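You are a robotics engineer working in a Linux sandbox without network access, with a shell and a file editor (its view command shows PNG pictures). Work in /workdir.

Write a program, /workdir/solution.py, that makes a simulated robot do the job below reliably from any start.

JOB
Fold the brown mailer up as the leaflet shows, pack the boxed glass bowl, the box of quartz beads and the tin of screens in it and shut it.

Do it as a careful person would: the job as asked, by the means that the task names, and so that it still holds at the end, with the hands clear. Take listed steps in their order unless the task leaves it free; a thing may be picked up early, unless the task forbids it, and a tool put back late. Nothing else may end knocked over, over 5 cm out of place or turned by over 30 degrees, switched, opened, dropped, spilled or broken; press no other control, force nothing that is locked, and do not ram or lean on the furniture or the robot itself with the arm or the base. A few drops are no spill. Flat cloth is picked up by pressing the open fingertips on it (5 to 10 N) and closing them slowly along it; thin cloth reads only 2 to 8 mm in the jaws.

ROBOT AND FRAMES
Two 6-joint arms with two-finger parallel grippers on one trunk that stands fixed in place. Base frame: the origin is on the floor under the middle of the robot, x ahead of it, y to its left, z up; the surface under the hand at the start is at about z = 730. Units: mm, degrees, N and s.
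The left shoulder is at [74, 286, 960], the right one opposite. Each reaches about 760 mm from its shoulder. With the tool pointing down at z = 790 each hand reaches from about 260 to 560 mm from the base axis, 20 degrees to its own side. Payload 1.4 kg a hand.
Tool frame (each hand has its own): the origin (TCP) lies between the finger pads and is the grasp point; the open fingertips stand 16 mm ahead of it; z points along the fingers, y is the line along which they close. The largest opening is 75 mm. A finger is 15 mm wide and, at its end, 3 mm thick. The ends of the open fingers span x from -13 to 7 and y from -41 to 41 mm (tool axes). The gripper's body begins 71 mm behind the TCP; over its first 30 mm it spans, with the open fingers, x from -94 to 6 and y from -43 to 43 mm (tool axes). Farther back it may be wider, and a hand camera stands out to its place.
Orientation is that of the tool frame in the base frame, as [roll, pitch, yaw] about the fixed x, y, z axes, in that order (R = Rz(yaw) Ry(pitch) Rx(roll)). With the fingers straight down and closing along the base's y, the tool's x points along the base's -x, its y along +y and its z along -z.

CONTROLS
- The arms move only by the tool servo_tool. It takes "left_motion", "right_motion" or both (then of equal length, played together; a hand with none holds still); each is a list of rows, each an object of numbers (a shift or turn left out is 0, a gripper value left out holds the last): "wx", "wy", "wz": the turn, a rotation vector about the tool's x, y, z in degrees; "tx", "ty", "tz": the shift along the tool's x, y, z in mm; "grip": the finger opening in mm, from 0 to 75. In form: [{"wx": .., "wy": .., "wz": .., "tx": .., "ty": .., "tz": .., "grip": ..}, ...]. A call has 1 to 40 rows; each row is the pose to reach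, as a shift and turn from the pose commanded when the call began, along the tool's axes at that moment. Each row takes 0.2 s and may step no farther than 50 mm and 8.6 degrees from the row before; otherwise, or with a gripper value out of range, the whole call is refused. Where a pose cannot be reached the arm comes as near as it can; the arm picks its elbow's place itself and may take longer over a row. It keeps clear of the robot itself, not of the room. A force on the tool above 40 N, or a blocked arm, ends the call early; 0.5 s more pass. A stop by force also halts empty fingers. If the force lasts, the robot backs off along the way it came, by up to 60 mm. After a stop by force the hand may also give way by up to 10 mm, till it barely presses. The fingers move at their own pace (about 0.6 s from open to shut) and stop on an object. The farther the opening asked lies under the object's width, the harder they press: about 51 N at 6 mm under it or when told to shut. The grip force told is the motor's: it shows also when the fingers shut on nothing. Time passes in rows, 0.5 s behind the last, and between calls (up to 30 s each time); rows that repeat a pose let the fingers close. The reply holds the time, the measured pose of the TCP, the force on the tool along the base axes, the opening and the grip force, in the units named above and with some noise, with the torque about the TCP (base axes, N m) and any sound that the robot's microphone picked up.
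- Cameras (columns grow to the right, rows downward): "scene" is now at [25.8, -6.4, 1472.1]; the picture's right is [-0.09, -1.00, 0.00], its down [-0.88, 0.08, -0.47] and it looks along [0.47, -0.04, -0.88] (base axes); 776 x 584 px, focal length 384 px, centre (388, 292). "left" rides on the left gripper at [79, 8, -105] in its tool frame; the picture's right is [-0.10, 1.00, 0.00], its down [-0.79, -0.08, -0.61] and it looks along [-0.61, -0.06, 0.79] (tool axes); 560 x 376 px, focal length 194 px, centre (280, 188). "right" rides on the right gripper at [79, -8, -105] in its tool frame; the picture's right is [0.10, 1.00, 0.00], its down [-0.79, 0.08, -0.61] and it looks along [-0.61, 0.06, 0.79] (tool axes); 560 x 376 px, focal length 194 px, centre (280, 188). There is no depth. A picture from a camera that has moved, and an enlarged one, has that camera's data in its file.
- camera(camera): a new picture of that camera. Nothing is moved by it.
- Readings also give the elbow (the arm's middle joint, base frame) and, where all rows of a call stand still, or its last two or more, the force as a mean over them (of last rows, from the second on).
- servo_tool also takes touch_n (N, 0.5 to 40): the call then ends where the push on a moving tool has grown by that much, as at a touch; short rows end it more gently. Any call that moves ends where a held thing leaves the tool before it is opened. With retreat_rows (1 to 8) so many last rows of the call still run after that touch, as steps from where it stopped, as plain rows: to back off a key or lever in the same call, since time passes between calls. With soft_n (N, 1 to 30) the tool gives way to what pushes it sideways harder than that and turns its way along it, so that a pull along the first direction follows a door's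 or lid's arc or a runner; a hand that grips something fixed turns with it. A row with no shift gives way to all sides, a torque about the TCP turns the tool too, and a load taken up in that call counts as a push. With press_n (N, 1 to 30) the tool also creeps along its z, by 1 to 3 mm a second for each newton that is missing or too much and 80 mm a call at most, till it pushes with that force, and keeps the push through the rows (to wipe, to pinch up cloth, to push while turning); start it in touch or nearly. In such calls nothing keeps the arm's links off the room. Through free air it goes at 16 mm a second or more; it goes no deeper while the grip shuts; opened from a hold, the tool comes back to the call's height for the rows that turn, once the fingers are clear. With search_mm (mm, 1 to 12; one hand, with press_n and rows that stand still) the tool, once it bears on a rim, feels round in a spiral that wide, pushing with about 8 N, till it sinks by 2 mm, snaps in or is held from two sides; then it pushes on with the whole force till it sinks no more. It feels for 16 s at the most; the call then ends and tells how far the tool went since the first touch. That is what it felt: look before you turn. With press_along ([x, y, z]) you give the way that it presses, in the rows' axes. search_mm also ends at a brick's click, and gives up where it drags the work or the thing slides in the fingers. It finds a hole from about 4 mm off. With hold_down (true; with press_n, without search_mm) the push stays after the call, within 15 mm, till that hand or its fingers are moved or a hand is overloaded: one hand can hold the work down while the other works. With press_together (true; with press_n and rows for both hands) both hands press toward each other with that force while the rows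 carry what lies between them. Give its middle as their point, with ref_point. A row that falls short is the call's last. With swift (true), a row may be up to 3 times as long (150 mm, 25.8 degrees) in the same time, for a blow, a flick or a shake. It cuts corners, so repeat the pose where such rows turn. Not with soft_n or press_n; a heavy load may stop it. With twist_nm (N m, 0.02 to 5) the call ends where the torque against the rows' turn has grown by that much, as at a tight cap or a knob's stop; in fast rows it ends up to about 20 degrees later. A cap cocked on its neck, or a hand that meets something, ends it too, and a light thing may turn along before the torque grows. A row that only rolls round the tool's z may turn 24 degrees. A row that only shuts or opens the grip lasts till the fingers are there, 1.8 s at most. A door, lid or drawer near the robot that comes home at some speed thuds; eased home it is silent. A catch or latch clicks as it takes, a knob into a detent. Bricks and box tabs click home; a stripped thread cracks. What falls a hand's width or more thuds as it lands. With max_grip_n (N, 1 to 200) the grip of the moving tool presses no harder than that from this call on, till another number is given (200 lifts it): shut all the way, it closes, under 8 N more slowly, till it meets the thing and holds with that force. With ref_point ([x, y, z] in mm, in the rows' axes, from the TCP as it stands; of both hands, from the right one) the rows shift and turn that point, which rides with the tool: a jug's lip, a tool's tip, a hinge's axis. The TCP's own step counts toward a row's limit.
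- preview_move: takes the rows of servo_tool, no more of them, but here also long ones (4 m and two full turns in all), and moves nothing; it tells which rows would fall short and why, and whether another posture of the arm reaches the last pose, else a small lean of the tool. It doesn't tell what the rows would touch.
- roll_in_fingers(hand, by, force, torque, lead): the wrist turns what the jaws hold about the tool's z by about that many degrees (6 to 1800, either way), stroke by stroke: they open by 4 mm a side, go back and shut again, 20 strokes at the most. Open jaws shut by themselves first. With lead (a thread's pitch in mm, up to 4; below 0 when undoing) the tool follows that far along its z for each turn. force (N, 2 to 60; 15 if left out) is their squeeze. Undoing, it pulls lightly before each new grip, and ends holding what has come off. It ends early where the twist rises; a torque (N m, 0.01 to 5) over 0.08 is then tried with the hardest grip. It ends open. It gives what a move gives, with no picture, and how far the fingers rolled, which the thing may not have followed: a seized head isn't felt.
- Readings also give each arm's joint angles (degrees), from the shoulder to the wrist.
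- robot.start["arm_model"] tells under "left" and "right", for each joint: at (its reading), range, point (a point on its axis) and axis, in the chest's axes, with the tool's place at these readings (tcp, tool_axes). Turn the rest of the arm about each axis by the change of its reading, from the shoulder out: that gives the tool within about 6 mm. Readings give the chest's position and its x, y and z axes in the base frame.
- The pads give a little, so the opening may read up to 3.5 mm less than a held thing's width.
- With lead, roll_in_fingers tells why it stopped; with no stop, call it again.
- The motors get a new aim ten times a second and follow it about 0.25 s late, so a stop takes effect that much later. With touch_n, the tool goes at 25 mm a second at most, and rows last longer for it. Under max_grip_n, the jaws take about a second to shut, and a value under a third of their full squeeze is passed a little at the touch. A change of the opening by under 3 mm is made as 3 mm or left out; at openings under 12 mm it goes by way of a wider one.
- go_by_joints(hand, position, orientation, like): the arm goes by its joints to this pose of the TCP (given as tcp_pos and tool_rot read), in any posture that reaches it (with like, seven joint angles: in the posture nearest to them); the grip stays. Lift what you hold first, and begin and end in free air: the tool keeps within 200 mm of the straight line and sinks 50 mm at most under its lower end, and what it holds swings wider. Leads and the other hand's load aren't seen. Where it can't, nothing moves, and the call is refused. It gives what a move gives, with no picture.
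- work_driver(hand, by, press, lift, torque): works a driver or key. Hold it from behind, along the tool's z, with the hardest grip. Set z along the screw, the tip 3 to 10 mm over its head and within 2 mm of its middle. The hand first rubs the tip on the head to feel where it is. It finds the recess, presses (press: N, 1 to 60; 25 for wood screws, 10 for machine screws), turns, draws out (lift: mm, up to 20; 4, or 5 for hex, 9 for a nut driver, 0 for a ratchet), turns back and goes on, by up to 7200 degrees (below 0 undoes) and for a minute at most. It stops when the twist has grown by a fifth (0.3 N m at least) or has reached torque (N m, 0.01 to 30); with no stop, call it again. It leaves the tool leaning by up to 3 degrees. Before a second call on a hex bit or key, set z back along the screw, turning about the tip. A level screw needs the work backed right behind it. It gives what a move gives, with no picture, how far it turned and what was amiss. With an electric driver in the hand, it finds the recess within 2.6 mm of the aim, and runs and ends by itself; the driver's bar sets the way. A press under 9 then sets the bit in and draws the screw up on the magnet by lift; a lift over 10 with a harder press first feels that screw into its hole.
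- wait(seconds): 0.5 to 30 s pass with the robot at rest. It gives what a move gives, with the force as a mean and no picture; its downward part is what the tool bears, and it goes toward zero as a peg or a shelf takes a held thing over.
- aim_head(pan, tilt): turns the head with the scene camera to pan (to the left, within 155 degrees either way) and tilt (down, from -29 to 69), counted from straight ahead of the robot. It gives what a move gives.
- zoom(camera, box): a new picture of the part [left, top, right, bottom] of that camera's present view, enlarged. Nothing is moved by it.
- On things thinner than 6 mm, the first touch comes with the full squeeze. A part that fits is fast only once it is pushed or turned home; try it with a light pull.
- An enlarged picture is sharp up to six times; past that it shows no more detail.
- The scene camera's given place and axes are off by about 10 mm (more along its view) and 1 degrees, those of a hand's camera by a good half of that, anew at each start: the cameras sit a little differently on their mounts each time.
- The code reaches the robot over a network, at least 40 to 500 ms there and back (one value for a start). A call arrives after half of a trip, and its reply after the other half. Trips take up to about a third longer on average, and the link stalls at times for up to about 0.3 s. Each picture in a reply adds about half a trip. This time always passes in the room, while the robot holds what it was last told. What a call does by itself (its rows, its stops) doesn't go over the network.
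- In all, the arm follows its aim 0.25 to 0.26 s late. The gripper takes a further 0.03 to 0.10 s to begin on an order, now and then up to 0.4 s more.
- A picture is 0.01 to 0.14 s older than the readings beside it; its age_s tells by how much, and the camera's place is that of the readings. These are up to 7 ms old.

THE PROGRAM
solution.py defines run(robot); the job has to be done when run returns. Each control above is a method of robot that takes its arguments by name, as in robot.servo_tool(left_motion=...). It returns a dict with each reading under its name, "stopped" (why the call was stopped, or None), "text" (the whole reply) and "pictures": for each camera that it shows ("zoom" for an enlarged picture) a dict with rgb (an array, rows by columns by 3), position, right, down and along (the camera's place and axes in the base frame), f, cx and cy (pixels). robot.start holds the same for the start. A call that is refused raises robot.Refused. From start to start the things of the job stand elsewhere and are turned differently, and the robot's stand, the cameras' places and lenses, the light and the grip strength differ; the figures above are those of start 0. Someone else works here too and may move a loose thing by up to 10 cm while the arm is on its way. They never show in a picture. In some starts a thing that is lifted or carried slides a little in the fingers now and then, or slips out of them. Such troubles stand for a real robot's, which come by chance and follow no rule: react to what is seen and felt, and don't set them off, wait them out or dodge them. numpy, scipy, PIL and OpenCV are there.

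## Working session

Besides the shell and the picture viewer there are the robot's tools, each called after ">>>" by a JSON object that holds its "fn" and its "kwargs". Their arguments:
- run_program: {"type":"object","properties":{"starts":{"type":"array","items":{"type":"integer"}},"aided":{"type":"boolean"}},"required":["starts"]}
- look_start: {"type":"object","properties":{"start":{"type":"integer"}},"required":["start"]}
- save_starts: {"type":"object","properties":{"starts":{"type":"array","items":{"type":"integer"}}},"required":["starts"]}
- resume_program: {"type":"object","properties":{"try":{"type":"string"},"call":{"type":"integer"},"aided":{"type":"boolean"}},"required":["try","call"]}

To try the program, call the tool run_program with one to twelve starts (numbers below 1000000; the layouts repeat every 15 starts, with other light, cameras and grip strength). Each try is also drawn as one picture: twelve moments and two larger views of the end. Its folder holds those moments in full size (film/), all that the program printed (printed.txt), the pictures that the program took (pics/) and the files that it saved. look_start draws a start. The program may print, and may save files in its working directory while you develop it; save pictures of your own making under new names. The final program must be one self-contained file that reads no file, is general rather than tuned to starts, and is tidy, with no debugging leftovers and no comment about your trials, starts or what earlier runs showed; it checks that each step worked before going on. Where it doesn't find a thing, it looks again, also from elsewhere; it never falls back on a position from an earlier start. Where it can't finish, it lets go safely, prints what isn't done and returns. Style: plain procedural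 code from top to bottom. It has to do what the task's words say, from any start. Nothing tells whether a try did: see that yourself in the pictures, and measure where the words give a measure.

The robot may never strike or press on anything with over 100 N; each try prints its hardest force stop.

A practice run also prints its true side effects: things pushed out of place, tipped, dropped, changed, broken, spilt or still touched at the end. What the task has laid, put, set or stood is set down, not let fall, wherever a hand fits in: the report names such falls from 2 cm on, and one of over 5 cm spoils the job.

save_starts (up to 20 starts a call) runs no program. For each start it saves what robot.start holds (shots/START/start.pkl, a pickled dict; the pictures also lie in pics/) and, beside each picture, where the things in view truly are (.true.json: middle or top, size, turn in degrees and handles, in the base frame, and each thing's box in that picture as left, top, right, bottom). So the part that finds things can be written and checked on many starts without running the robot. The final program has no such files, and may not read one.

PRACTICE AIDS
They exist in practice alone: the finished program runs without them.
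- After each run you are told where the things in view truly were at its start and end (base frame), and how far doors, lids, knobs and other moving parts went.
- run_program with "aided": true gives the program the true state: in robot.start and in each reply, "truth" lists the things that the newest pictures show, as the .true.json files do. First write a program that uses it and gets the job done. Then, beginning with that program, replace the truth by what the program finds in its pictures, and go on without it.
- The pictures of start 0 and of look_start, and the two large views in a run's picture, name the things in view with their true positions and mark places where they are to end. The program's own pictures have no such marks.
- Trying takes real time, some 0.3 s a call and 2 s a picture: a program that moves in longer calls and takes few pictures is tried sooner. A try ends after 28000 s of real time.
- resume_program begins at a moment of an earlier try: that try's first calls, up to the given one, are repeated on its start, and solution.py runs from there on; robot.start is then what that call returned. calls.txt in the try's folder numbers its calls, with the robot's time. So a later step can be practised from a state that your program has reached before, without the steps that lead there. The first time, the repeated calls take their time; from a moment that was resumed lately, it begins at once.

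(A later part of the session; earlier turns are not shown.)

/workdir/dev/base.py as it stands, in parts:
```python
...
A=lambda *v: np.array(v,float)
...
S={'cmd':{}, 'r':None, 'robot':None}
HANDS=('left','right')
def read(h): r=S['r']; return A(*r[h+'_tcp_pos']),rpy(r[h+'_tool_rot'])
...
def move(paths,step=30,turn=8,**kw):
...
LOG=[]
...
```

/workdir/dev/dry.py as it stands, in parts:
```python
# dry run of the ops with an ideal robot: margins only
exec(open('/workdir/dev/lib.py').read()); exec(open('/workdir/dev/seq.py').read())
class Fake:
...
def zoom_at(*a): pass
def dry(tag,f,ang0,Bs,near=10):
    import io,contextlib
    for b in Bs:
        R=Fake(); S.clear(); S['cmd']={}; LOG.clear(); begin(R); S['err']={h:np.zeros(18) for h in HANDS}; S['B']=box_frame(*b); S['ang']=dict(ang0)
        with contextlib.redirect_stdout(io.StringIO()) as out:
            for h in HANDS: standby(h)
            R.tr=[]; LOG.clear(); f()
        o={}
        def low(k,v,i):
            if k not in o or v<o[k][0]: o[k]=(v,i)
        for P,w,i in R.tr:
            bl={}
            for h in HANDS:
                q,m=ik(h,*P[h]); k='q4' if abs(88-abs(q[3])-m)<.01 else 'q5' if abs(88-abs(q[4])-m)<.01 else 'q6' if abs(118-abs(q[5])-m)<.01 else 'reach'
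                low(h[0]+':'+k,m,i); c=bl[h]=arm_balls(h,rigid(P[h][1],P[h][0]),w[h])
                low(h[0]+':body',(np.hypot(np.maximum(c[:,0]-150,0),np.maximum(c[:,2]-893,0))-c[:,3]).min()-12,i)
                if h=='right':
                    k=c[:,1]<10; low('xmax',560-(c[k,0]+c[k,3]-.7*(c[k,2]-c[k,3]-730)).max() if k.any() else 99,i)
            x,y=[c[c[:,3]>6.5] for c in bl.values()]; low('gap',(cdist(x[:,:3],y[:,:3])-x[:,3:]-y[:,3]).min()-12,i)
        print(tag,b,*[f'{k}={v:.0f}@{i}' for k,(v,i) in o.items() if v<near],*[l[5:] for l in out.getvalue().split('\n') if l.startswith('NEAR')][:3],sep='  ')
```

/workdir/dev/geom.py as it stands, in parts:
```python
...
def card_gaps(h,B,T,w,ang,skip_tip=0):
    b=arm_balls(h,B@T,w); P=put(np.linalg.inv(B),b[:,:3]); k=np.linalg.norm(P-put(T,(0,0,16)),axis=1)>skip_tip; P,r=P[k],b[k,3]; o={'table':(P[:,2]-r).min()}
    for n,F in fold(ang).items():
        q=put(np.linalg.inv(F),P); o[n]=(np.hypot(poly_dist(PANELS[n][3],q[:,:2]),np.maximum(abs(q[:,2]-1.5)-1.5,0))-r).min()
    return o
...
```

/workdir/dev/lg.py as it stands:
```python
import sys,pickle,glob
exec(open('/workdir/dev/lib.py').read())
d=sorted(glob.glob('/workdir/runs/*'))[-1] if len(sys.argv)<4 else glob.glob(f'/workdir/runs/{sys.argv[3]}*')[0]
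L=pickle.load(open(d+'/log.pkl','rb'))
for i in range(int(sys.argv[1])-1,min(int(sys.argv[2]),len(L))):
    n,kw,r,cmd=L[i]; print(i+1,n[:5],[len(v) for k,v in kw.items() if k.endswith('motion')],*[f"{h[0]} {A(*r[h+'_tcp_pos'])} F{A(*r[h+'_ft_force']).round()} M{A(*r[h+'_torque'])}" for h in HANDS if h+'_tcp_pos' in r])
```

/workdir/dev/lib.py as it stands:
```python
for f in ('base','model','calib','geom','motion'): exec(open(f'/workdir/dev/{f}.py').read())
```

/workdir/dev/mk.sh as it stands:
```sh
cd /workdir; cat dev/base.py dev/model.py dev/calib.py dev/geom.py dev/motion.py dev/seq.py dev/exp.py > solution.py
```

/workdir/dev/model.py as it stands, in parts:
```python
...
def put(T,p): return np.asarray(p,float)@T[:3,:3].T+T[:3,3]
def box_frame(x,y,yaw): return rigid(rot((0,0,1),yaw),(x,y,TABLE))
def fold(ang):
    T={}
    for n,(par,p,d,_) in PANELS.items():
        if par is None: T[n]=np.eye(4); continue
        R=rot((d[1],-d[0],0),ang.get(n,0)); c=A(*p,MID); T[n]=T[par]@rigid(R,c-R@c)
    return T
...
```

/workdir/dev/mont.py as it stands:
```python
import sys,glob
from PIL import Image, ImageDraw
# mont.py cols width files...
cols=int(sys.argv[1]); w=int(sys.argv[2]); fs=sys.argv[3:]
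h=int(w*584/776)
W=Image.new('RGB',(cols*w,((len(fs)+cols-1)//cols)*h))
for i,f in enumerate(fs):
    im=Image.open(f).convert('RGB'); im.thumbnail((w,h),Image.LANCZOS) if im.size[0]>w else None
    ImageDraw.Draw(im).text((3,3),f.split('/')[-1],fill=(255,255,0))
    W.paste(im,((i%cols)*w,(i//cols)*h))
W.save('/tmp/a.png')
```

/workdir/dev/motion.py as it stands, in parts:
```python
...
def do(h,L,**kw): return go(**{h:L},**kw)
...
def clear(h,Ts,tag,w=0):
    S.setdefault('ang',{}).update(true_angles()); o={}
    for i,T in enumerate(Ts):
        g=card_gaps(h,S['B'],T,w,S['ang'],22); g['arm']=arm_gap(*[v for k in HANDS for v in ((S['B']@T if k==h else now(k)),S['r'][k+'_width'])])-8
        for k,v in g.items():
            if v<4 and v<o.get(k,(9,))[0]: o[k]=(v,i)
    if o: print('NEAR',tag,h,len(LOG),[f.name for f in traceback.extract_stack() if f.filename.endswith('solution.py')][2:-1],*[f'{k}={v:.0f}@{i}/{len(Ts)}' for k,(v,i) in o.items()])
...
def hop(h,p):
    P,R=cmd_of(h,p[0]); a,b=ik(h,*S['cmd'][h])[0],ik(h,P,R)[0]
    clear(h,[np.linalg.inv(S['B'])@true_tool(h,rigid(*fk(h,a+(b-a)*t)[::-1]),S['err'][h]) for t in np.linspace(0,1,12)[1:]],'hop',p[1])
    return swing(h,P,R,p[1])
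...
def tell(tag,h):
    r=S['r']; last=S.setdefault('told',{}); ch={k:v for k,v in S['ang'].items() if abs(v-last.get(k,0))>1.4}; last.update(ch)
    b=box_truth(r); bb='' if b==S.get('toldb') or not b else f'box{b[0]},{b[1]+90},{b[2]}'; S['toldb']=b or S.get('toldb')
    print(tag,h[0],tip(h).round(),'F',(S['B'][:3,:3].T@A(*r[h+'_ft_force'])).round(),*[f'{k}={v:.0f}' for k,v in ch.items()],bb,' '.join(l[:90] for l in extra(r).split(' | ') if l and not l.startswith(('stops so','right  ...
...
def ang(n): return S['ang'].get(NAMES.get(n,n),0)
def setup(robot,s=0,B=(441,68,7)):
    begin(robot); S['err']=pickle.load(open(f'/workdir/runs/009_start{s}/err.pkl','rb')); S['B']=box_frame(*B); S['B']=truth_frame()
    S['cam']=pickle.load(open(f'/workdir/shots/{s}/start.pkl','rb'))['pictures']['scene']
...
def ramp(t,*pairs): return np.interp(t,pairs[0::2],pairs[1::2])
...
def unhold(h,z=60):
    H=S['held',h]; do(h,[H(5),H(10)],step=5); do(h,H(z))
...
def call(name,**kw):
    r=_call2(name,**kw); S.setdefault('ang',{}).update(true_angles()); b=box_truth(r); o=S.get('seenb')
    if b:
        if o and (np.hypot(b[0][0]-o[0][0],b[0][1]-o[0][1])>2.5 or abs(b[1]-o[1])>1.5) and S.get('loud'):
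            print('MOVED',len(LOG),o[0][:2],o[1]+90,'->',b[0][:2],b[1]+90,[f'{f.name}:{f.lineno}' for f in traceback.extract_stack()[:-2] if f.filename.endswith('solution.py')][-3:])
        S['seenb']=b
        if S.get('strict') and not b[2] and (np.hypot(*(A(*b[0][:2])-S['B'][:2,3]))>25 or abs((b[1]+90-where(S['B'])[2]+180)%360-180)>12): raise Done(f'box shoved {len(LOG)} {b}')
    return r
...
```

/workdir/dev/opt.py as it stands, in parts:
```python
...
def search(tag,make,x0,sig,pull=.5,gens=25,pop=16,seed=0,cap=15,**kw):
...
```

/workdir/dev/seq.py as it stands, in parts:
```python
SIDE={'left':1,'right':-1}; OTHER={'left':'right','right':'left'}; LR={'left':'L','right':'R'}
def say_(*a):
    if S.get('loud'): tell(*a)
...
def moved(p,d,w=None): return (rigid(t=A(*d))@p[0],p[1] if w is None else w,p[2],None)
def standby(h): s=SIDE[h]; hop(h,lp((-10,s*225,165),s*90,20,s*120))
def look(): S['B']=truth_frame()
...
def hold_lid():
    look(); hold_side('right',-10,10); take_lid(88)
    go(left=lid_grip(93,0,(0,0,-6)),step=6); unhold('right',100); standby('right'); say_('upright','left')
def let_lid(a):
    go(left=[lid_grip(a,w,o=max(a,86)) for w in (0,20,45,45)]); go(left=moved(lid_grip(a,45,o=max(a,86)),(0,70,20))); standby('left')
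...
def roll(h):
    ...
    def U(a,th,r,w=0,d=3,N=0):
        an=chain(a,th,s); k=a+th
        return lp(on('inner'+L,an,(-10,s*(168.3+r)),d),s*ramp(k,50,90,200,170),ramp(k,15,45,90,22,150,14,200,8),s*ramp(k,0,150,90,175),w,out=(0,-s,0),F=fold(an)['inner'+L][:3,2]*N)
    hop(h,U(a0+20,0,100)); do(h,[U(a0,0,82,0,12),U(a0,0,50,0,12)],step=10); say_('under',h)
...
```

```bash
cd /workdir; python3 - <<'E'
s=open('dev/dry.py').read()
s=s.replace("OPS=()\n","""OPS=()
_on,_lp,_go=on,lp,go; TAG={}; KEEP=[]; CARD={}
def on(panel,a,p,d=0): TAG['last']=(panel,dict(a)); return _on(panel,a,p,d)
def lp(*a,**k):
    r=_lp(*a,**k); KEEP.append(r[0])
    if 'last' in TAG: TAG[id(r[0])]=TAG.pop('last')
    return r
def go(left=None,right=None,**kw):
    for h,L in (('left',left),('right',right)):
        for p in (L if isinstance(L,list) else [L] if L else []):
            if id(p[0]) in TAG and CARD.get('on'):
                n,a=TAG[id(p[0])]; a={**S['ang'],**a}
                for k,v in card_gaps(h,S['B'],p[0],p[1],a,16).items():
                    k=h[0]+'~'+k; v+=4
                    if k not in CARD or v<CARD[k][0]: CARD[k]=(v,len(LOG))
    return _go(left,right,**kw)
""")
s=s.replace("            R.tr=[]; LOG.clear(); f()\n        o={}","            R.tr=[]; LOG.clear(); TAG.clear(); CARD.clear(); CARD['on']=b==Bs[0]; f()\n        o={k:(v[0]-4+5,v[1]) for k,v in CARD.items() if k!='on'}")
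open('dev/dry.py','w').write(s)
s=open('dev/seq.py').read()
s=s.replace("(-10,s*(168.3+r)),d),s*ramp(k,50,90,200,170),ramp(k,15,45,90,22,150,14,200,8),s*ramp(k,0,150,90,175)","(ramp(k,30,-10,80,-24),s*(168.3+r)),d),s*ramp(k,20,90,90,125,150,155,200,180),ramp(k,15,45,90,27,150,19,200,15),s*ramp(k,0,150,90,180)")
s=s.replace("unhold('right',100); standby('right'); say_('upright','left')","unhold('right',20); do('right',moved(S['held','right'](20),(-25,-60,110))); standby('right'); say_('upright','left')")
open('dev/seq.py','w').write(s)
E
cat > /tmp/d.py <<'E'
exec(open('/workdir/dev/dry.py').read())
Bs=[(385,120,2),(400,100,0)]
A1={'back':90,'front':85,'fearL':85,'fearR':85,'bearL':85,'bearR':85,'outerL':16,'outerR':16}
dry(f'roll',lambda:(hold_lid(),roll('right'),let_lid(90)),A1,Bs)
E
python3 /tmp/d.py; head -c 1500 runs/064_start0/printed.txt | cut -c1-200; grep CALL runs/064_start0/printed.txt
```

```text
roll  (385, 120, 2)  r~fearR=1@26  r~outerR=1@26  r~topR=3@26  r~innerR=0@14  hop right 0 [] tuck=-3@5/11
roll  (400, 100, 0)  hop right 0 [] tuck=-3@5/11
(362, 150, 8) [365.7 143.6   7.9]
SHORT right row 3 (row 3: the arm would meet the robot's body; short by 9.0 mm and 0.0 degrees)
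CALL 117 [387.8 118.2   2.9] {'front': 77.1, 'fearR': 86.4, 'fearL': 87.1, 'innerR': -0.0, 'topR': 0.2, 'outerR': 0.1, 'outerL': 0.0, 'topL': 0.4, 'back': 65.9, 'innerL': -0.0, 'bearL': 85.0, 'wingL':
CALL 151 {'front': 84.2, 'fearR': 86.0, 'fearL': 86.4, 'innerR': -0.1, 'topR': 0.3, 'outerR': 16.5, 'outerL': 15.5, 'topL': 0.4, 'back': 65.8, 'innerL': -0.0, 'bearL': 84.4, 'wingL': -0.4, 'lid': 0.4,
grip l [ 68.  84. 143.] F [5. 1. 0.] back=86 lid=2 box[385, 120, 731],2,0 
NEAR hop right 160 ['hold_lid', 'standby', 'hop'] tuck=-5@3/11
MOVED 161 [385, 120] 2 -> [388, 118] 4 ['standby:418', 'hop:343', 'swing:329']
upright l [ 57.  85. 141.] F [3. 0. 5.] outerR=15 back=90 box[388, 118, 732],4,0 
under r [ -11. -224.   19.] F [-4. -5.  3.] box[387, 119, 732],3,0 
MOVED 164 [387, 119] 3 -> [387, 123] 3 ['roll:513', 'do:320', 'go:315']
30 r [ -13. -205.   53.] F [ 1. -7.  1.] innerR=12 topR=12 outerR=18 lid=4 box[387, 123, 732],3,0 
60 r [ -10. -151.   83.] F [ 5. -3.  2.] topR=17 outerR=47 bearR=86 box[387, 123, 731],3,0 
86 r [ -10. -108.   97.] F [-4. -5.  0.] fearR=88 innerR=6 topR=10 outerR=78 bearR=89  
20 r [ -7. -86. 118.] F [ -5. -11.   4.] fearR=89 outerR=89 tuck=-2 box[388, 123, 732],4,0 
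40 r [ -3. -85. 108.] F [ -4. -18.   7.] box[390, 124, 7
CALL 117 [387.8 118.2   2.9] {'front': 77.1, 'fearR': 86.4, 'fearL': 87.1, 'innerR': -0.0, 'topR': 0.2, 'outerR': 0.1, 'outerL': 0.0, 'topL': 0.4, 'back': 65.9, 'innerL': -0.0, 'bearL': 85.0, 'wingL': -0.4, 'lid': 0.4, 'bearR': 82.0, 'tuck': 0.1, 'wingR': 0.0}
CALL 151 {'front': 84.2, 'fearR': 86.0, 'fearL': 86.4, 'innerR': -0.1, 'topR': 0.3, 'outerR': 16.5, 'outerL': 15.5, 'topL': 0.4, 'back': 65.8, 'innerL': -0.0, 'bearL': 84.4, 'wingL': -0.4, 'lid': 0.4, 'bearR': 81.5, 'tuck': 0.1, 'wingR': 0.0}
```

```bash
cd /workdir; sed -n 149,153p runs/064_start0/calls.txt | cut -c1-100; cp dev/exp.py dev/exp_full.py; cat > dev/exp.py <<'E'
def main(robot):
    setup(robot,0,(385,120,2)); S['ang']={'front': 84.2, 'fearR': 86.0, 'fearL': 86.4,'outerR': 16.5, 'outerL': 15.5,'back': 65.8,'bearL': 84.4,'bearR': 81.5}
    call('wait',seconds=.5); S['strict']=S['loud']=1; S['told']=dict(S['ang']); hold_lid(); roll('right'); let_lid(90); zoom_at(put(S['B'],(0,0,50)),200)
E
sh dev/mk.sh
```

```text
149 423.8 s servo_tool
150 426.1 s servo_tool
151 428.6 s servo_tool
152 431.6 s servo_tool
153 433.1 s servo_tool
```

>>> {"fn": "resume_program", "kwargs": {"try": "064_start0", "call": 151, "aided": true}}

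```text
start 0: the program ran to its end; ended at 516 s after 36 calls; force stops 0; side effects: none; picture: runs/065_start0/film.png
truly, at the start (base frame, mm): brown mailer middle [441.0, 68.0, 731.0], turned -83.0 degrees; boxed glass bowl middle [322.0, -175.0, 742.0], turned 13.0 degrees; brown mailer inside top [445.0, 68.0, 733.0], turned -83.0 degrees; box of quartz beads middle [299.0, -296.0, 739.0], turned -43.0 degrees; tin of screens middle [421.0, -313.0, 739.0], turned -63.0 degrees; brown mailer front wall middle [349.0, 57.0, 731.0], turned to 0.0 degrees (shut 90.0, open 0.0); brown mailer right front ear middle [364.0, -65.0, 731.0], turned to -0.0 degrees (shut 90.0, open 0.0); brown mailer left front ear middle [336.0, 178.0, 731.0], turned to -0.0 degrees (shut 90.0, open 0.0); brown mailer right inner wall middle [464.0, -130.0, 731.0], turned to 0.0 degrees (shut 90.0, open 0.0); brown mailer right wall top middle [460.0, -96.0, 731.0], turned to 0.0 degrees (shut 90.0, open 0.0); brown mailer right outer wall middle [456.0, -62.0, 731.0], turned to 0.0 degrees (shut 90.0, open 0.0); brown mailer left outer wall middle [426.0, 197.0, 731.0], turned to 0.0 degrees (shut 90.0, open 0.0); brown mailer left wall top middle [422.0, 231.0, 731.0], turned to 0.0 degrees (shut 90.0, open 0.0); mailer leaflet middle [649.0, -285.0, 863.0], turned -90.0 degrees; brown mailer back wall middle [534.0, 78.0, 731.0], turned to -0.0 degrees (shut 90.0, open 0.0); brown mailer left inner wall middle [418.0, 265.0, 731.0], turned to 0.0 degrees (shut 90.0, open 0.0)
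truly, at the end (base frame, mm): brown mailer middle [385.0, 124.0, 731.0], turned -85.0 degrees; boxed glass bowl middle [359.0, -171.0, 742.0], turned 11.0 degrees; brown mailer inside top [389.0, 125.0, 733.0], turned -85.0 degrees; box of quartz beads middle [299.0, -296.0, 739.0], turned -43.0 degrees; tin of screens middle [421.0, -313.0, 739.0], turned -63.0 degrees; brown mailer left inner wall middle [368.0, 319.0, 758.0], turned to -0.0 degrees (shut 90.0, open 0.0); brown mailer left lid wing middle [467.0, 242.0, 852.0], turned to -0.2 degrees (shut 90.0, open 0.0); brown mailer right wall top middle [397.0, -12.0, 784.0], turned to 53.7 degrees (shut 90.0, open 0.0); brown mailer left wall top middle [371.0, 286.0, 749.0], turned to 0.4 degrees (shut 90.0, open 0.0); brown mailer right inner wall middle [394.0, 18.0, 796.0], turned to 58.1 degrees (shut 90.0, open 0.0); brown mailer right lid wing middle [486.0, 22.0, 852.0], turned to 0.0 degrees (shut 90.0, open 0.0); brown mailer right outer wall middle [395.0, 7.0, 756.0], turned to 51.2 degrees (shut 90.0, open 0.0); brown mailer left outer wall middle [374.0, 253.0, 740.0], turned to 15.4 degrees (shut 90.0, open 0.0); brown mailer left back ear middle [419.0, 225.0, 768.0], turned to 84.3 degrees (shut 90.0, open 0.0); brown mailer left front ear middle [339.0, 217.0, 764.0], turned to 86.4 degrees (shut 90.0, open 0.0); brown mailer right front ear middle [356.0, 25.0, 764.0], turned to 86.3 degrees (shut 90.0, open 0.0)
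truly, parts that move: brown mailer front wall turns from 90 (shut) to 0 (open) degrees: 0 at the start, 0 to 140.7 on the way, 84.1 at the end; brown mailer right front ear turns from 90 (shut) to 0 (open) degrees: -0 at the start, -12.1 to 147.9 on the way, 86.3 at the end; brown mailer left front ear turns from 90 (shut) to 0 (open) degrees: -0 at the start, -12.1 to 148.7 on the way, 86.4 at the end; brown mailer right inner wall turns from 90 (shut) to 0 (open) degrees: 0 at the start, -0.5 to 101.4 on the way, 58.1 at the end; brown mailer right wall top turns from 90 (shut) to 0 (open) degrees: 0 at the start, -0.6 to 97.8 on the way, 53.7 at the end; brown mailer right outer wall turns from 90 (shut) to 0 (open) degrees: 0 at the start, -0.1 to 90.4 on the way, 51.2 at the end; brown mailer left outer wall turns from 90 (shut) to 0 (open) degrees: 0 at the start, -0.1 to 36 on the way, 15.4 at the end; brown mailer left wall top turns from 90 (shut) to 0 (open) degrees: 0 at the start, 0 to 0.7 on the way, 0.4 at the end
grip l [ 69.  87. 143.] F [ 5.  0. -0.] back=86 lid=2 box[385, 120, 731],2,0 
upright l [ 57.  88. 140.] F [ 2. -1.  7.] back=90 box[385, 120, 732],2,0 
under r [  -9. -222.   20.] F [-2. -5.  3.] outerR=14 box[385, 122, 732],2,0 
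30 r [ -10. -203.   57.] F [ 5. -6. -0.] outerR=20 innerR=11 topR=11 wingL=1 lid=4 box[386, 124, 731],2,0 
60 r [ -15. -146.   84.] F [ 1. -1. -1.] outerR=53 bearR=86 innerR=10  
86 r [ -21. -105.   99.] F [-3. -4.  0.] fearR=88 outerR=81 bearR=89 innerR=5 topR=6 box[386, 124, 731],1,0 
20 r [-23. -79. 117.] F [-4. -5. -0.] fearR=90 outerR=90 innerR=9 topR=10  
40 r [-23. -62. 111.] F [-3. -5.  2.] innerR=14 topR=25 box[385, 124, 731],1,0 
60 r [-23. -50.  97.] F [-3. -4.  2.] topR=45  
80 r [-22. -46.  80.] F [-5. -5.  2.] outerR=88 topR=66  
100 r [-23. -48.  62.] F [-3. -2.  5.] outerR=84 innerR=16 topR=87  
120 r [-21. -52.  47.] F [-0.  2.  4.] outerR=86 innerR=39 topR=82 tuck=-3  
MOVED 26 [385, 124] 1 -> [388, 121] 3 ['roll:519', 'do:320', 'go:315']
140 r [-20. -59.  37.] F [0. 1. 3.] outerR=88 topR=95 wingL=-1 tuck=-2 box[388, 121, 732],3,0 
45.0
155 r [-21. -70.  28.] F [1. 2. 3.] front=86 innerR=54 topR=98 box[388, 122, 731],3,0 
31.6
170 r [-21. -80.  27.] F [-2. -3.  8.] innerR=71 topR=91  
20.6
180 r [-22. -84.  26.] F [ 1. -0. 10.] outerR=90 innerR=87 topR=80  
17.2
off r [-22. -88.  98.] F [-0. -1. -2.] front=84 fearR=86 outerR=52 bearR=87 innerR=59 topR=54 box[386, 122, 732],3,0 
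MOVED 34 [385, 122] 3 -> [385, 124] 5 ['main:523', 'let_lid:456', 'go:315']
```

```bash
cd /workdir; tail -9 runs/065_start0/calls.txt | cut -c1-100; python3 dev/lg.py 27 31 | cut -c1-200; cat > dev/exp.py <<'E'
def main(robot):
    setup(robot,0,(388,122,3)); S['ang']={}; S['B']=box_frame(388,122,3)
    call('wait',seconds=.5); S['loud']=1; h='right'; S['off',h]=A(0,0,16); tell('now',h); zoom_at(put(S['B'],(-10,-90,30)),90); call('camera',camera='right')
    P,R=read(h); move({h:[(P,R,0)]*5}); tell('w0',h); print(S['r'][h+'_width'],S['r'][h+'_gripper_force'])
    move({h:[(P,R,25)]*3}); tell('open',h); P=P+(0,0,-14); move({h:[(P,R,25)]*3}); tell('low',h); move({h:[(P,R,0)]*6}); tell('w0',h); print(S['r'][h+'_width'],S['r'][h+'_gripper_force'])
    zoom_at(put(S['B'],(-10,-90,30)),90); move({h:[(P,R,25)]*4}); tell('open',h)
E
sh dev/mk.sh
```

```text
179 491.7 s servo_tool
180 493.2 s servo_tool
181 499.1 s wait
182 502.1 s servo_tool
183 505.9 s servo_tool
184 507.8 s servo_tool
185 509.3 s servo_tool
186 515.1 s servo_tool
187 515.4 s zoom
27 servo [4] l [441.3 221.5 883.6] F[2. 0. 7.] M[ 0.1 -0.   0.1] r [361.   39.2 775.8] F[0. 2. 3.] M[-0.1  0.   0. ]
28 servo [3] l [441.3 221.5 883.5] F[ 1. -0.  6.] M[-0.  0.  0.] r [360.8  35.7 774.6] F[-2. -3.  8.] M[ 0.3 -0.  -0. ]
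29 servo [3] l [441.3 221.5 883.5] F[1. 1. 7.] M[-0.1  0.   0. ] r [360.2  35.1 774.5] F[ 1. -0. 10.] M[ 0.5  0.1 -0. ]
30 wait [] l [441.4 221.6 883.5] F[1. 0. 6.] M[0.  0.  0.1] r [360.4  33.3 774.2] F[-3. -5. 10.] M[ 0.4  0.  -0. ]
31 servo [6] l [440.9 221.5 883.6] F[0. 1. 7.] M[0.1 0.  0.1] r [360.4  31.  845.9] F[-0. -1. -2.] M[ 0.1  0.  -0. ]
```

>>> {"fn": "resume_program", "kwargs": {"try": "065_start0", "call": 181, "aided": true}}

```text
start 0: the program ran to its end; ended at 512 s after 9 calls; force stops 0; side effects: spares mailer lid is still touched; spares mailer left dust is still touched; spares mailer right inner is still touched; spares mailer flap is still touched; picture: runs/066_start0/film.png
truly, at the start (base frame, mm): brown mailer middle [441.0, 68.0, 731.0], turned -83.0 degrees; boxed glass bowl middle [322.0, -175.0, 742.0], turned 13.0 degrees; brown mailer inside top [445.0, 68.0, 733.0], turned -83.0 degrees; box of quartz beads middle [299.0, -296.0, 739.0], turned -43.0 degrees; tin of screens middle [421.0, -313.0, 739.0], turned -63.0 degrees; brown mailer front wall middle [349.0, 57.0, 731.0], turned to 0.0 degrees (shut 90.0, open 0.0); brown mailer right front ear middle [364.0, -65.0, 731.0], turned to -0.0 degrees (shut 90.0, open 0.0); brown mailer left front ear middle [336.0, 178.0, 731.0], turned to -0.0 degrees (shut 90.0, open 0.0); brown mailer right inner wall middle [464.0, -130.0, 731.0], turned to 0.0 degrees (shut 90.0, open 0.0); brown mailer right wall top middle [460.0, -96.0, 731.0], turned to 0.0 degrees (shut 90.0, open 0.0); brown mailer right outer wall middle [456.0, -62.0, 731.0], turned to 0.0 degrees (shut 90.0, open 0.0); brown mailer left outer wall middle [426.0, 197.0, 731.0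], turned to 0.0 degrees (shut 90.0, open 0.0); brown mailer left wall top middle [422.0, 231.0, 731.0], turned to 0.0 degrees (shut 90.0, open 0.0); mailer leaflet middle [649.0, -285.0, 863.0], turned -90.0 degrees; brown mailer back wall middle [534.0, 78.0, 731.0], turned to -0.0 degrees (shut 90.0, open 0.0); brown mailer left inner wall middle [418.0, 265.0, 731.0], turned to 0.0 degrees (shut 90.0, open 0.0)
truly, at the end (base frame, mm): brown mailer middle [389.0, 122.0, 732.0], turned -87.0 degrees; boxed glass bowl middle [359.0, -171.0, 742.0], turned 11.0 degrees; brown mailer inside top [393.0, 122.0, 733.0], turned -87.0 degrees; box of quartz beads middle [299.0, -296.0, 739.0], turned -43.0 degrees; tin of screens middle [421.0, -313.0, 739.0], turned -63.0 degrees; brown mailer right front ear middle [358.0, 25.0, 764.0], turned to 89.5 degrees (shut 90.0, open 0.0); brown mailer left lid wing middle [440.0, 235.0, 855.0], turned to -0.8 degrees (shut 90.0, open 0.0); brown mailer right outer wall middle [395.0, 23.0, 763.0], turned to 89.4 degrees (shut 90.0, open 0.0); brown mailer right inner wall middle [394.0, 34.0, 766.0], turned to 100.1 degrees (shut 90.0, open 0.0); brown mailer right wall top middle [394.0, 26.0, 796.0], turned to 72.3 degrees (shut 90.0, open 0.0); brown mailer right back ear middle [428.0, 29.0, 761.0], turned to 89.5 degrees (shut 90.0, open 0.0); brown mailer front wall middle [325.0, 118.0, 763.0], turned to 84.5 degrees (shut 90.0, open 0.0); brown mailer lid middle [446.0, 125.0, 854.0], turned to 2.8 degrees (shut 90.0, open 0.0); brown mailer tuck flap middle [441.0, 125.0, 942.0], turned to -1.5 degrees (shut 90.0, open 0.0); brown mailer left back ear middle [417.0, 221.0, 761.0], turned to 84.3 degrees (shut 90.0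, open 0.0); brown mailer back wall middle [450.0, 125.0, 763.0], turned to 90.8 degrees (shut 90.0, open 0.0)
truly, parts that move: brown mailer front wall turns from 90 (shut) to 0 (open) degrees: 0 at the start, 0 to 85.9 on the way, 84.5 at the end; brown mailer right front ear turns from 90 (shut) to 0 (open) degrees: -0 at the start, -0 to 90 on the way, 89.5 at the end; brown mailer left front ear turns from 90 (shut) to 0 (open) degrees: -0 at the start, -0 to 86.4 on the way, 86.4 at the end; brown mailer right inner wall turns from 90 (shut) to 0 (open) degrees: 0 at the start, -0.5 to 111.5 on the way, 100.1 at the end; brown mailer right wall top turns from 90 (shut) to 0 (open) degrees: 0 at the start, -0.6 to 97.8 on the way, 72.3 at the end; brown mailer right outer wall turns from 90 (shut) to 0 (open) degrees: 0 at the start, 0 to 90.4 on the way, 89.4 at the end; brown mailer left outer wall turns from 90 (shut) to 0 (open) degrees: 0 at the start, 0 to 15.5 on the way, 15.5 at the end; brown mailer left wall top turns from 90 (shut) to 0 (open) degrees: 0 at the start, 0 to 0.4 on the way, 0.4 at the end
now r [-25. -93.  26.] F [-2. -4. 11.] fearR=90 innerR=103 outerR=90 topR=70 bearR=90 front=85 lid=3 tuck=-3 bearL=84 box[388, 122, 731],3,0 
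w0 r [-25. -95.  26.] F [-3. -3.  9.] innerR=111 topR=69  
8.4 51.0
open r [-24. -94.  23.] F [-1. -1.  3.] innerR=95 outerR=89 topR=72  
low r [-23. -94.   9.] F [-1. -1.  3.] innerR=92 topR=78 tuck=-2 back=90  
w0 r [-23. -96.   9.] F [-4. -4.  3.] innerR=112 topR=69 box[389, 122, 732],3,0 
8.4 51.3
open r [-23. -96.   8.] F [-3. -2.  1.] innerR=100 topR=72
```

```bash
cd /workdir; ls runs/066_start0/pics/*.png; python3 dev/mont.py 2 640 $(ls runs/066_start0/pics/*.png | tail -3)
```

```text
runs/066_start0/pics/226_zoom.png
runs/066_start0/pics/227_right.png
runs/066_start0/pics/232_zoom.png
```

View /tmp/a.png

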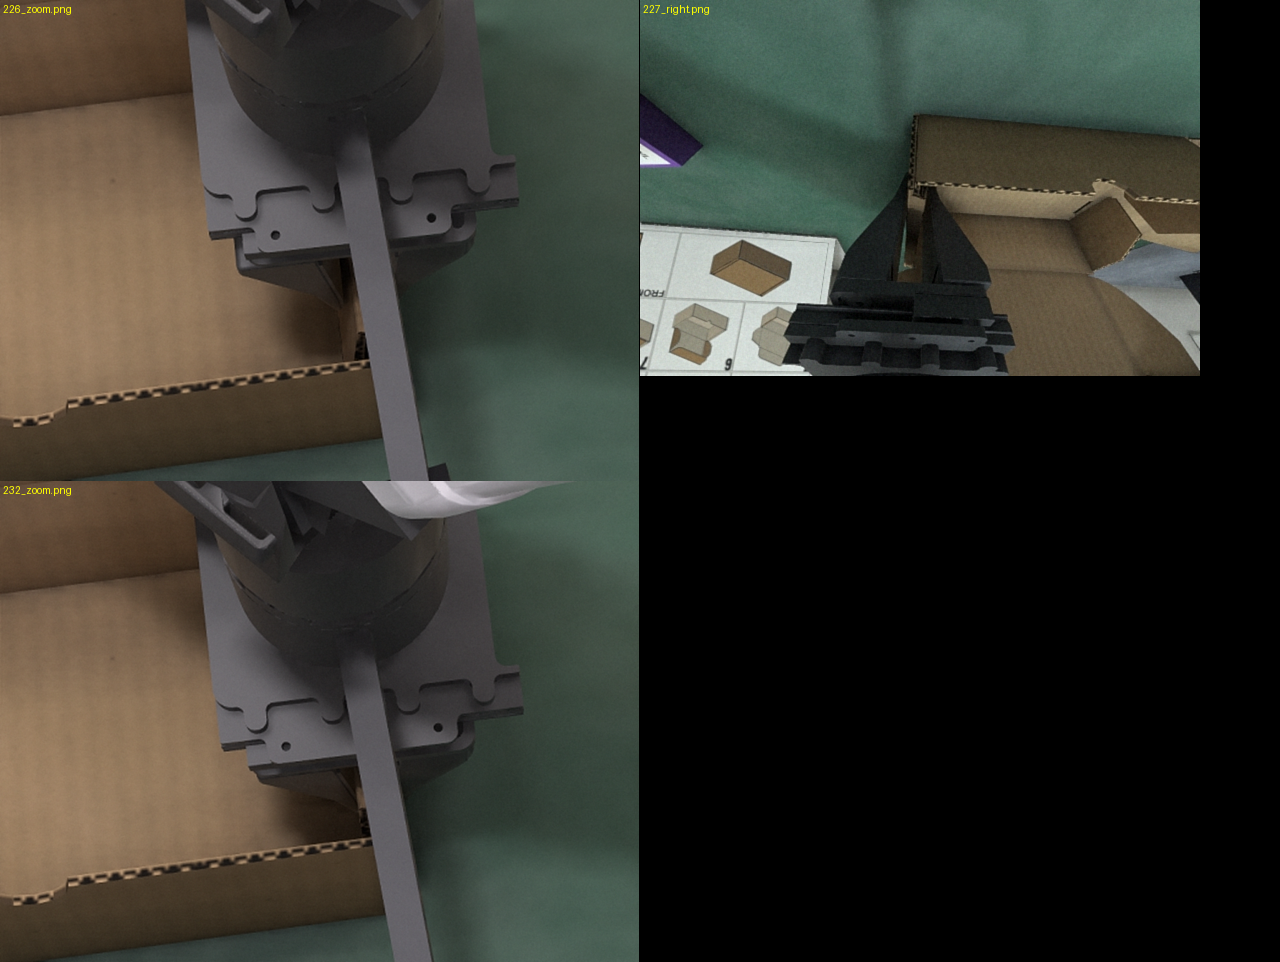

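```bash
cd /workdir; cat > dev/exp.py <<'E'
def main(robot):
    setup(robot,0,(388,122,3)); S['ang']={}; S['B']=box_frame(388,122,3)
    call('wait',seconds=.5); S['loud']=1; h='right'; S['off',h]=A(0,0,16); tell('now',h)
    P,R=read(h)
    def t(tag): tell(tag,h); print('   ',S['r'][h+'_width'],S['r'][h+'_gripper_force'])
    move({h:[(P,R,20)]*3}); t('open')
    for N in (8,14):
        move({h:[(P,R,0)]*10},max_grip_n=N); t(N)
        Q=P+(0,0,-8); move({h:[(Q,R,0)]*4}); t('down')
        P=read(h)[0]
    move({h:[(P,R,30)]*4}); t('open')
E
sh dev/mk.sh
```

```text
(no output)
```

>>> {"fn": "resume_program", "kwargs": {"try": "065_start0", "call": 181, "aided": true}}

```text
start 0: the program ran to its end; ended at 514 s after 7 calls; force stops 0; side effects: spares mailer lid is still touched; spares mailer left dust is still touched; spares mailer right inner is still touched; spares mailer flap is still touched; picture: runs/067_start0/film.png
truly, at the start (base frame, mm): brown mailer middle [441.0, 68.0, 731.0], turned -83.0 degrees; boxed glass bowl middle [322.0, -175.0, 742.0], turned 13.0 degrees; brown mailer inside top [445.0, 68.0, 733.0], turned -83.0 degrees; box of quartz beads middle [299.0, -296.0, 739.0], turned -43.0 degrees; tin of screens middle [421.0, -313.0, 739.0], turned -63.0 degrees; brown mailer front wall middle [349.0, 57.0, 731.0], turned to 0.0 degrees (shut 90.0, open 0.0); brown mailer right front ear middle [364.0, -65.0, 731.0], turned to -0.0 degrees (shut 90.0, open 0.0); brown mailer left front ear middle [336.0, 178.0, 731.0], turned to -0.0 degrees (shut 90.0, open 0.0); brown mailer right inner wall middle [464.0, -130.0, 731.0], turned to 0.0 degrees (shut 90.0, open 0.0); brown mailer right wall top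 middle [460.0, -96.0, 731.0], turned to 0.0 degrees (shut 90.0, open 0.0); brown mailer right outer wall middle [456.0, -62.0, 731.0], turned to 0.0 degrees (shut 90.0, open 0.0); brown mailer left outer wall middle [426.0, 197.0, 731.0], turned to 0.0 degrees (shut 90.0, open 0.0); brown mailer left wall top middle [422.0, 231.0, 731.0], turned to 0.0 degrees (shut 90.0, open 0.0); mailer leaflet middle [649.0, -285.0, 863.0], turned -90.0 degrees; brown mailer back wall middle [534.0, 78.0, 731.0], turned to -0.0 degrees (shut 90.0, open 0.0); brown mailer left inner wall middle [418.0, 265.0, 731.0], turned to 0.0 degrees (shut 90.0, open 0.0)
truly, at the end (base frame, mm): brown mailer middle [389.0, 121.0, 732.0], turned -86.0 degrees; boxed glass bowl middle [359.0, -171.0, 742.0], turned 11.0 degrees; brown mailer inside top [393.0, 122.0, 733.0], turned -86.0 degrees; brown mailer right front ear middle [358.0, 24.0, 764.0], turned to 89.4 degrees (shut 90.0, open 0.0); brown mailer right outer wall middle [395.0, 23.0, 763.0], turned to 89.0 degrees (shut 90.0, open 0.0); brown mailer left lid wing middle [440.0, 235.0, 855.0], turned to -1.3 degrees (shut 90.0, open 0.0); brown mailer right inner wall middle [394.0, 36.0, 766.0], turned to 91.6 degrees (shut 90.0, open 0.0); brown mailer right wall top middle [395.0, 25.0, 795.0], turned to 75.8 degrees (shut 90.0, open 0.0); brown mailer right back ear middle [429.0, 28.0, 762.0], turned to 89.5 degrees (shut 90.0, open 0.0); brown mailer front wall middle [325.0, 117.0, 763.0], turned to 84.6 degrees (shut 90.0, open 0.0); brown mailer lid middle [446.0, 125.0, 854.0], turned to 3.2 degrees (shut 90.0, open 0.0); brown mailer tuck flap middle [442.0, 125.0, 942.0], turned to -1.5 degrees (shut 90.0, open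 0.0); brown mailer left back ear middle [417.0, 221.0, 762.0], turned to 84.3 degrees (shut 90.0, open 0.0); brown mailer back wall middle [450.0, 125.0, 763.0], turned to 90.3 degrees (shut 90.0, open 0.0); brown mailer right lid wing middle [453.0, 15.0, 855.0], turned to 0.0 degrees (shut 90.0, open 0.0); brown mailer left front ear middle [346.0, 215.0, 764.0], turned to 86.4 degrees (shut 90.0, open 0.0)
truly, parts that move: brown mailer front wall turns from 90 (shut) to 0 (open) degrees: 0 at the start, 0 to 85 on the way, 84.6 at the end; brown mailer right front ear turns from 90 (shut) to 0 (open) degrees: -0 at the start, -0 to 90 on the way, 89.4 at the end; brown mailer left front ear turns from 90 (shut) to 0 (open) degrees: -0 at the start, -0 to 86.4 on the way, 86.4 at the end; brown mailer right inner wall turns from 90 (shut) to 0 (open) degrees: 0 at the start, 0 to 103.2 on the way, 91.6 at the end; brown mailer right wall top turns from 90 (shut) to 0 (open) degrees: 0 at the start, 0 to 78 on the way, 75.8 at the end; brown mailer right outer wall turns from 90 (shut) to 0 (open) degrees: 0 at the start, 0 to 90.4 on the way, 89 at the end; brown mailer left outer wall turns from 90 (shut) to 0 (open) degrees: 0 at the start, 0 to 0 on the way, 0 at the end; brown mailer left wall top turns from 90 (shut) to 0 (open) degrees: 0 at the start, 0 to 0 on the way, 0 at the end
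now r [-25. -93.  26.] F [-2. -4. 11.] fearR=90 innerR=103 outerR=90 topR=70 bearR=90 front=85 lid=3 tuck=-3 bearL=84 back=90 fearL=86 box[388, 122, 731],3,0 
open r [-24. -93.  22.] F [-3. -2.  2.] innerR=91 topR=78 box[388, 121, 732],3,0 
    19.6 0.2
8 r [-24. -93.  22.] F [2. 3. 3.] innerR=96 topR=75 tuck=-2 box[389, 121, 731],4,0 
    16.0 8.3
down r [-24. -94.  20.] F [-3. -2. 13.]  
    16.0 8.1
14 r [-23. -94.  20.] F [-4. -4. 11.] innerR=99 topR=73  
    15.2 10.5
down r [-23. -95.  17.] F [-2. -1. 21.]  
    15.2 12.0
open r [-23. -95.  12.] F [-1. -0.  2.] innerR=92 outerR=89 topR=76 box[389, 121, 732],4,0 
    30.4 0.3
```

```bash
cd /workdir; cat > dev/exp.py <<'E'
def main(robot):
    setup(robot,0,(388,122,3)); S['ang']={}; S['B']=box_frame(388,122,3)
    call('wait',seconds=.5); S['loud']=1; h='right'; S['off',h]=A(0,0,16); tell('now',h)
    P,R=read(h)
    def t(tag): tell(tag,h); print('   ',S['r'][h+'_width'],S['r'][h+'_gripper_force'],ang('topR'),ang('innerR'))
    move({h:[(P,R,0)]*6}); t('hard'); P=read(h)[0]
    for N in (25,15,10,7):
        move({h:[(P,R,0)]*8},max_grip_n=N); t(N)
    move({h:[(P,R,30)]*4}); t('open')
E
sh dev/mk.sh
```

```text
(no output)
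```

>>> {"fn": "resume_program", "kwargs": {"try": "065_start0", "call": 181, "aided": true}}

```text
start 0: the program ran to its end; ended at 515 s after 7 calls; force stops 0; side effects: spares mailer lid is still touched; spares mailer left dust is still touched; picture: runs/068_start0/film.png
truly, at the start (base frame, mm): brown mailer middle [441.0, 68.0, 731.0], turned -83.0 degrees; boxed glass bowl middle [322.0, -175.0, 742.0], turned 13.0 degrees; brown mailer inside top [445.0, 68.0, 733.0], turned -83.0 degrees; box of quartz beads middle [299.0, -296.0, 739.0], turned -43.0 degrees; tin of screens middle [421.0, -313.0, 739.0], turned -63.0 degrees; brown mailer front wall middle [349.0, 57.0, 731.0], turned to 0.0 degrees (shut 90.0, open 0.0); brown mailer right front ear middle [364.0, -65.0, 731.0], turned to -0.0 degrees (shut 90.0, open 0.0); brown mailer left front ear middle [336.0, 178.0, 731.0], turned to -0.0 degrees (shut 90.0, open 0.0); brown mailer right inner wall middle [464.0, -130.0, 731.0], turned to 0.0 degrees (shut 90.0, open 0.0); brown mailer right wall top middle [460.0, -96.0, 731.0], turned to 0.0 degrees (shut 90.0, open 0.0); brown mailer right outer wall middle [456.0, -62.0, 731.0], turned to 0.0 degrees (shut 90.0, open 0.0); brown mailer left outer wall middle [426.0, 197.0, 731.0], turned to 0.0 degrees (shut 90.0, open 0.0); brown mailer left wall top middle [422.0, 231.0, 731.0], turned to 0.0 degrees (shut 90.0, open 0.0); mailer leaflet middle [649.0, -285.0, 863.0], turned -90.0 degrees; brown mailer back wall middle [534.0, 78.0, 731.0], turned to -0.0 degrees (shut 90.0, open 0.0); brown mailer left inner wall middle [418.0, 265.0, 731.0], turned to 0.0 degrees (shut 90.0, open 0.0)
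truly, at the end (base frame, mm): brown mailer middle [387.0, 122.0, 732.0], turned -87.0 degrees; boxed glass bowl middle [359.0, -171.0, 742.0], turned 11.0 degrees; brown mailer inside top [391.0, 122.0, 733.0], turned -87.0 degrees; brown mailer right front ear middle [357.0, 25.0, 763.0], turned to 89.5 degrees (shut 90.0, open 0.0); brown mailer right outer wall middle [393.0, 24.0, 763.0], turned to 89.6 degrees (shut 90.0, open 0.0); brown mailer left lid wing middle [440.0, 235.0, 855.0], turned to -0.8 degrees (shut 90.0, open 0.0); brown mailer right inner wall middle [392.0, 31.0, 765.0], turned to 99.2 degrees (shut 90.0, open 0.0); brown mailer right wall top middle [392.0, 27.0, 795.0], turned to 80.1 degrees (shut 90.0, open 0.0); brown mailer right back ear middle [427.0, 29.0, 762.0], turned to 89.5 degrees (shut 90.0, open 0.0); brown mailer lid middle [446.0, 125.0, 854.0], turned to 5.2 degrees (shut 90.0, open 0.0); brown mailer front wall middle [324.0, 118.0, 763.0], turned to 87.5 degrees (shut 90.0, open 0.0); brown mailer tuck flap middle [441.0, 125.0, 942.0], turned to -1.5 degrees (shut 90.0, open 0.0); brown mailer left back ear middle [417.0, 221.0, 762.0], turned to 84.3 degrees (shut 90.0, open 0.0); brown mailer right lid wing middle [452.0, 15.0, 855.0], turned to 0.0 degrees (shut 90.0, open 0.0); brown mailer back wall middle [449.0, 125.0, 763.0], turned to 88.6 degrees (shut 90.0, open 0.0); brown mailer left front ear middle [347.0, 216.0, 763.0], turned to 86.3 degrees (shut 90.0, open 0.0)
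truly, parts that move: brown mailer front wall turns from 90 (shut) to 0 (open) degrees: 0 at the start, 0 to 87.5 on the way, 87.5 at the end; brown mailer right front ear turns from 90 (shut) to 0 (open) degrees: -0 at the start, -0 to 90 on the way, 89.5 at the end; brown mailer left front ear turns from 90 (shut) to 0 (open) degrees: -0 at the start, -0 to 86.4 on the way, 86.3 at the end; brown mailer right inner wall turns from 90 (shut) to 0 (open) degrees: 0 at the start, 0 to 110.1 on the way, 99.2 at the end; brown mailer right wall top turns from 90 (shut) to 0 (open) degrees: 0 at the start, 0 to 80.1 on the way, 80.1 at the end; brown mailer right outer wall turns from 90 (shut) to 0 (open) degrees: 0 at the start, 0 to 90.4 on the way, 89.6 at the end; brown mailer left outer wall turns from 90 (shut) to 0 (open) degrees: 0 at the start, 0 to 0 on the way, 0 at the end; brown mailer left wall top turns from 90 (shut) to 0 (open) degrees: 0 at the start, 0 to 0 on the way, 0 at the end
now r [-25. -93.  26.] F [-2. -4. 11.] fearR=90 innerR=103 outerR=90 topR=70 bearR=90 front=85 lid=3 tuck=-3 bearL=84 back=90 fearL=86 box[388, 122, 731],3,0 
hard r [-25. -95.  26.] F [-3. -3.  9.] innerR=110 lid=7 back=87 box[387, 122, 731],3,0 
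    8.4 51.0 70.0 110.1
25 r [-25. -96.  26.] F [ 2.  2. 12.] tuck=-2  
    8.8 27.4 70.0 110.1
15 r [-25. -96.  26.] F [ 1.  1. 10.]  
    9.0 16.6 70.1 110.0
10 r [-25. -96.  26.] F [ 2.  2. 10.] innerR=106 topR=74  
    9.2 11.4 74.5 105.7
7 r [-25. -96.  25.] F [-4. -3.  8.] innerR=100 topR=80  
    9.4 7.2 80.1 100.2
open r [-26. -98.  21.] F [-0. -0.  2.] front=88 lid=5 box[387, 122, 732],3,0 heard: click, click
    30.4 0.2 80.1 99.2
```

```bash
cd /workdir
python3 - <<'E'
s=open('dev/seq.py').read()
a=s.index("    zoom_at(put(S['B'],(0,0,50)),200)\n    for th in (140")
s=s[:a]+'''    do(h,[U(90,t,45,ramp(t,120,70,140,45,155,32),0) for t in (130,140,148,155)],step=5); say_(155,h)
    G=lambda w,z=0,F=None:wall_grip(h,w,z,F)
    do(h,[G(20,3)]+[G(0,5)]*12,step=5); say_('hard',h); print(S['r'][h+'_width'])
    for N in (14,8,5): do(h,[G(0,4)]*7,max_grip_n=N); say_(N,h); print(S['r'][h+'_width'])
    do(h,[G(30,4)]*4,max_grip_n=200); say_('open',h)
def wall_grip(h,w,z=0,F=None): return lp((-28,SIDE[h]*94.7,24+z),180,16,180,w,F=F)
def front_grip(h,w,F=None): s=SIDE[h]; return lp((-61.5,s*25,30),s*90,40,s*90,w,F=F)
def hold_front(h):
    look(); s=SIDE[h]; hop(h,moved(front_grip(h,36),(0,s*40,70))); do(h,front_grip(h,36)); do(h,[front_grip(h,0)]*4); do(h,front_grip(h,0,(0,0,-8)),step=5); say_('front grip',h)
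def let_front(h):
    s=SIDE[h]; do(h,[front_grip(h,w) for w in (0,20,36,36)]); do(h,[moved(front_grip(h,36),(0,s*30,45)),moved(front_grip(h,36),(0,s*130,60))]); standby(h)
def wing(h,top=158):
    s=SIDE[h]; name='wing'+LR[h]; b0=ang('back')
    def W(a,d=3,N=0):
        an={'back':b0,name:a}
        return lp(on(name,an,(182,s*ramp(a,0,131,130,129)),d),s*ramp(a,0,90,60,95,150,120),ramp(a,0,60,150,55),s*ramp(a,0,120,150,110),F=fold(an)[name][:3,2]*N)
    p=W(0,20); hop(h,moved(p,(0,s*60,20))); do(h,p)
    for lo,A0 in ((0,20),(20,40),(40,80),(80,120),(120,top)):
        do(h,[W(a,3,3.5) for a in np.linspace(lo,A0,4)],step=6); say_(A0,h)
    call('wait',seconds=10)
    do(h,[W(a) for a in range(top-15,70,-15)]+[W(70,10)],step=15); do(h,moved(W(70,10),(0,s*70,20))); standby(h); say_('off',h)
'''
s=s.replace("ramp(k,30,-10,80,-24)","ramp(k,30,-10,80,-28)").replace("150,19,200,15)","150,19,200,16)")
open('dev/seq.py','w').write(s)
E
cat > dev/exp.py <<'E'
def main(robot):
    setup(robot,0,(385,120,2)); S['ang']={'front': 84.2, 'fearR': 86.0, 'fearL': 86.4,'outerR': 16.5, 'outerL': 15.5,'back': 65.8,'bearL': 84.4,'bearR': 81.5}
    call('wait',seconds=.5); S['strict']=S['loud']=1; S['told']=dict(S['ang']); hold_lid(); roll('right'); look()
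    do('right',[wall_grip('right',0)]*4); do('right',wall_grip('right',0,0,(0,0,-8))); let_lid(90); look(); roll('left')
    for h in HANDS: do(h,[wall_grip(h,30)]*3+[moved(wall_grip(h,30),(-15,0,70))]); standby(h)
    print('CALL',len(LOG),S['ang'])
    for h in HANDS: hold_front(OTHER[h]); look(); wing(h); let_front(OTHER[h])
    zoom_at(put(S['B'],(0,0,100)),200)
E
cat > /tmp/d.py <<'E'
exec(open('/workdir/dev/dry.py').read())
Bs=[(385,120,2),(400,100,0),(430,100,0)]
A1={'back':90,'front':88,'fearL':89,'fearR':89,'bearL':89,'bearR':89,'outerL':16,'outerR':90,'topR':85,'innerR':95}
dry(f'roll',lambda:(hop('right',wall_grip('right',9)),roll('left')),A1,Bs)
A1.update(outerL=90,topL=85,innerL=95)
for h in HANDS: dry(f'wing'+h,lambda:(hold_front(OTHER[h]),wing(h),let_front(OTHER[h])),A1,Bs)
E
python3 /tmp/d.py; sh dev/mk.sh
```

```text
roll  (385, 120, 2)  l~tuck=4@13  l~outerL=8@13  l~topL=10@13  l~innerL=0@4  hop right 0 [] wingR=-1@7/11 tuck=-3@8/11 fearR=-0@9/11 outerR=-3@9/11 topR=-3@9/11 innerR=-0@10/11
roll  (400, 100, 0)  hop right 0 [] wingR=-1@7/11 tuck=-3@8/11 fearR=-0@9/11 outerR=-3@9/11 topR=-3@9/11 innerR=-0@10/11
roll  (430, 100, 0)  hop right 0 [] wingR=-1@7/11 tuck=-4@8/11 fearR=-0@9/11 outerR=-3@9/11 topR=-3@9/11 innerR=-0@10/11
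wingleft  (385, 120, 2)  l~wingL=7@10  l:q4=-5@4
wingleft  (400, 100, 0)  l:q4=-7@4
wingleft  (430, 100, 0)  l:q4=-19@4
wingright  (385, 120, 2)  r~wingR=7@10
wingright  (400, 100, 0)
wingright  (430, 100, 0)
```

```bash
cd /workdir; cat > /tmp/d.py <<'E'
exec(open('/workdir/dev/opt.py').read())
Bs=[(385,120,2),(400,110,0),(420,100,5)]
A1={'back':90,'front':88,'fearL':89,'fearR':89,'bearL':89,'bearR':89,'outerL':90,'topL':85,'innerL':95,'outerR':90,'topR':85,'innerR':95}
def mk(az,t,sp,x):
    o=[]
    for a,d,u in ((0,3,0),(0,18,0),(0,18,35),(20,3,0)):
        an={**A1,'wingL':a}; p=on('wingL',an,(x,131),d)+(0,u,0); o.append((an,{'left':lp(p,az,t,sp)}))
    return o
search('w0',mk,(90,60,100,182),(8,10,25,2),Bs=Bs,gens=15,pull=1,skip=16)
def mk(az,t,sp):
    o=[]
    for a in (120,160):
        an={**A1,'wingL':a}; p=on('wingL',an,(182,129),3); o.append((an,{'left':lp(p,az,t,sp),'right':lp((-61.5,-25,30),-90,40,-90,3)}))
    return o
search('w1',mk,(120,55,110),(8,10,25),Bs=Bs,gens=10,pull=2,skip=16,free=('r:front',))
E
python3 /tmp/d.py
```

```text
w0 [103, 67, 160, 183] l:wingL=10@0,0
w1 [118, 68, 96]
```

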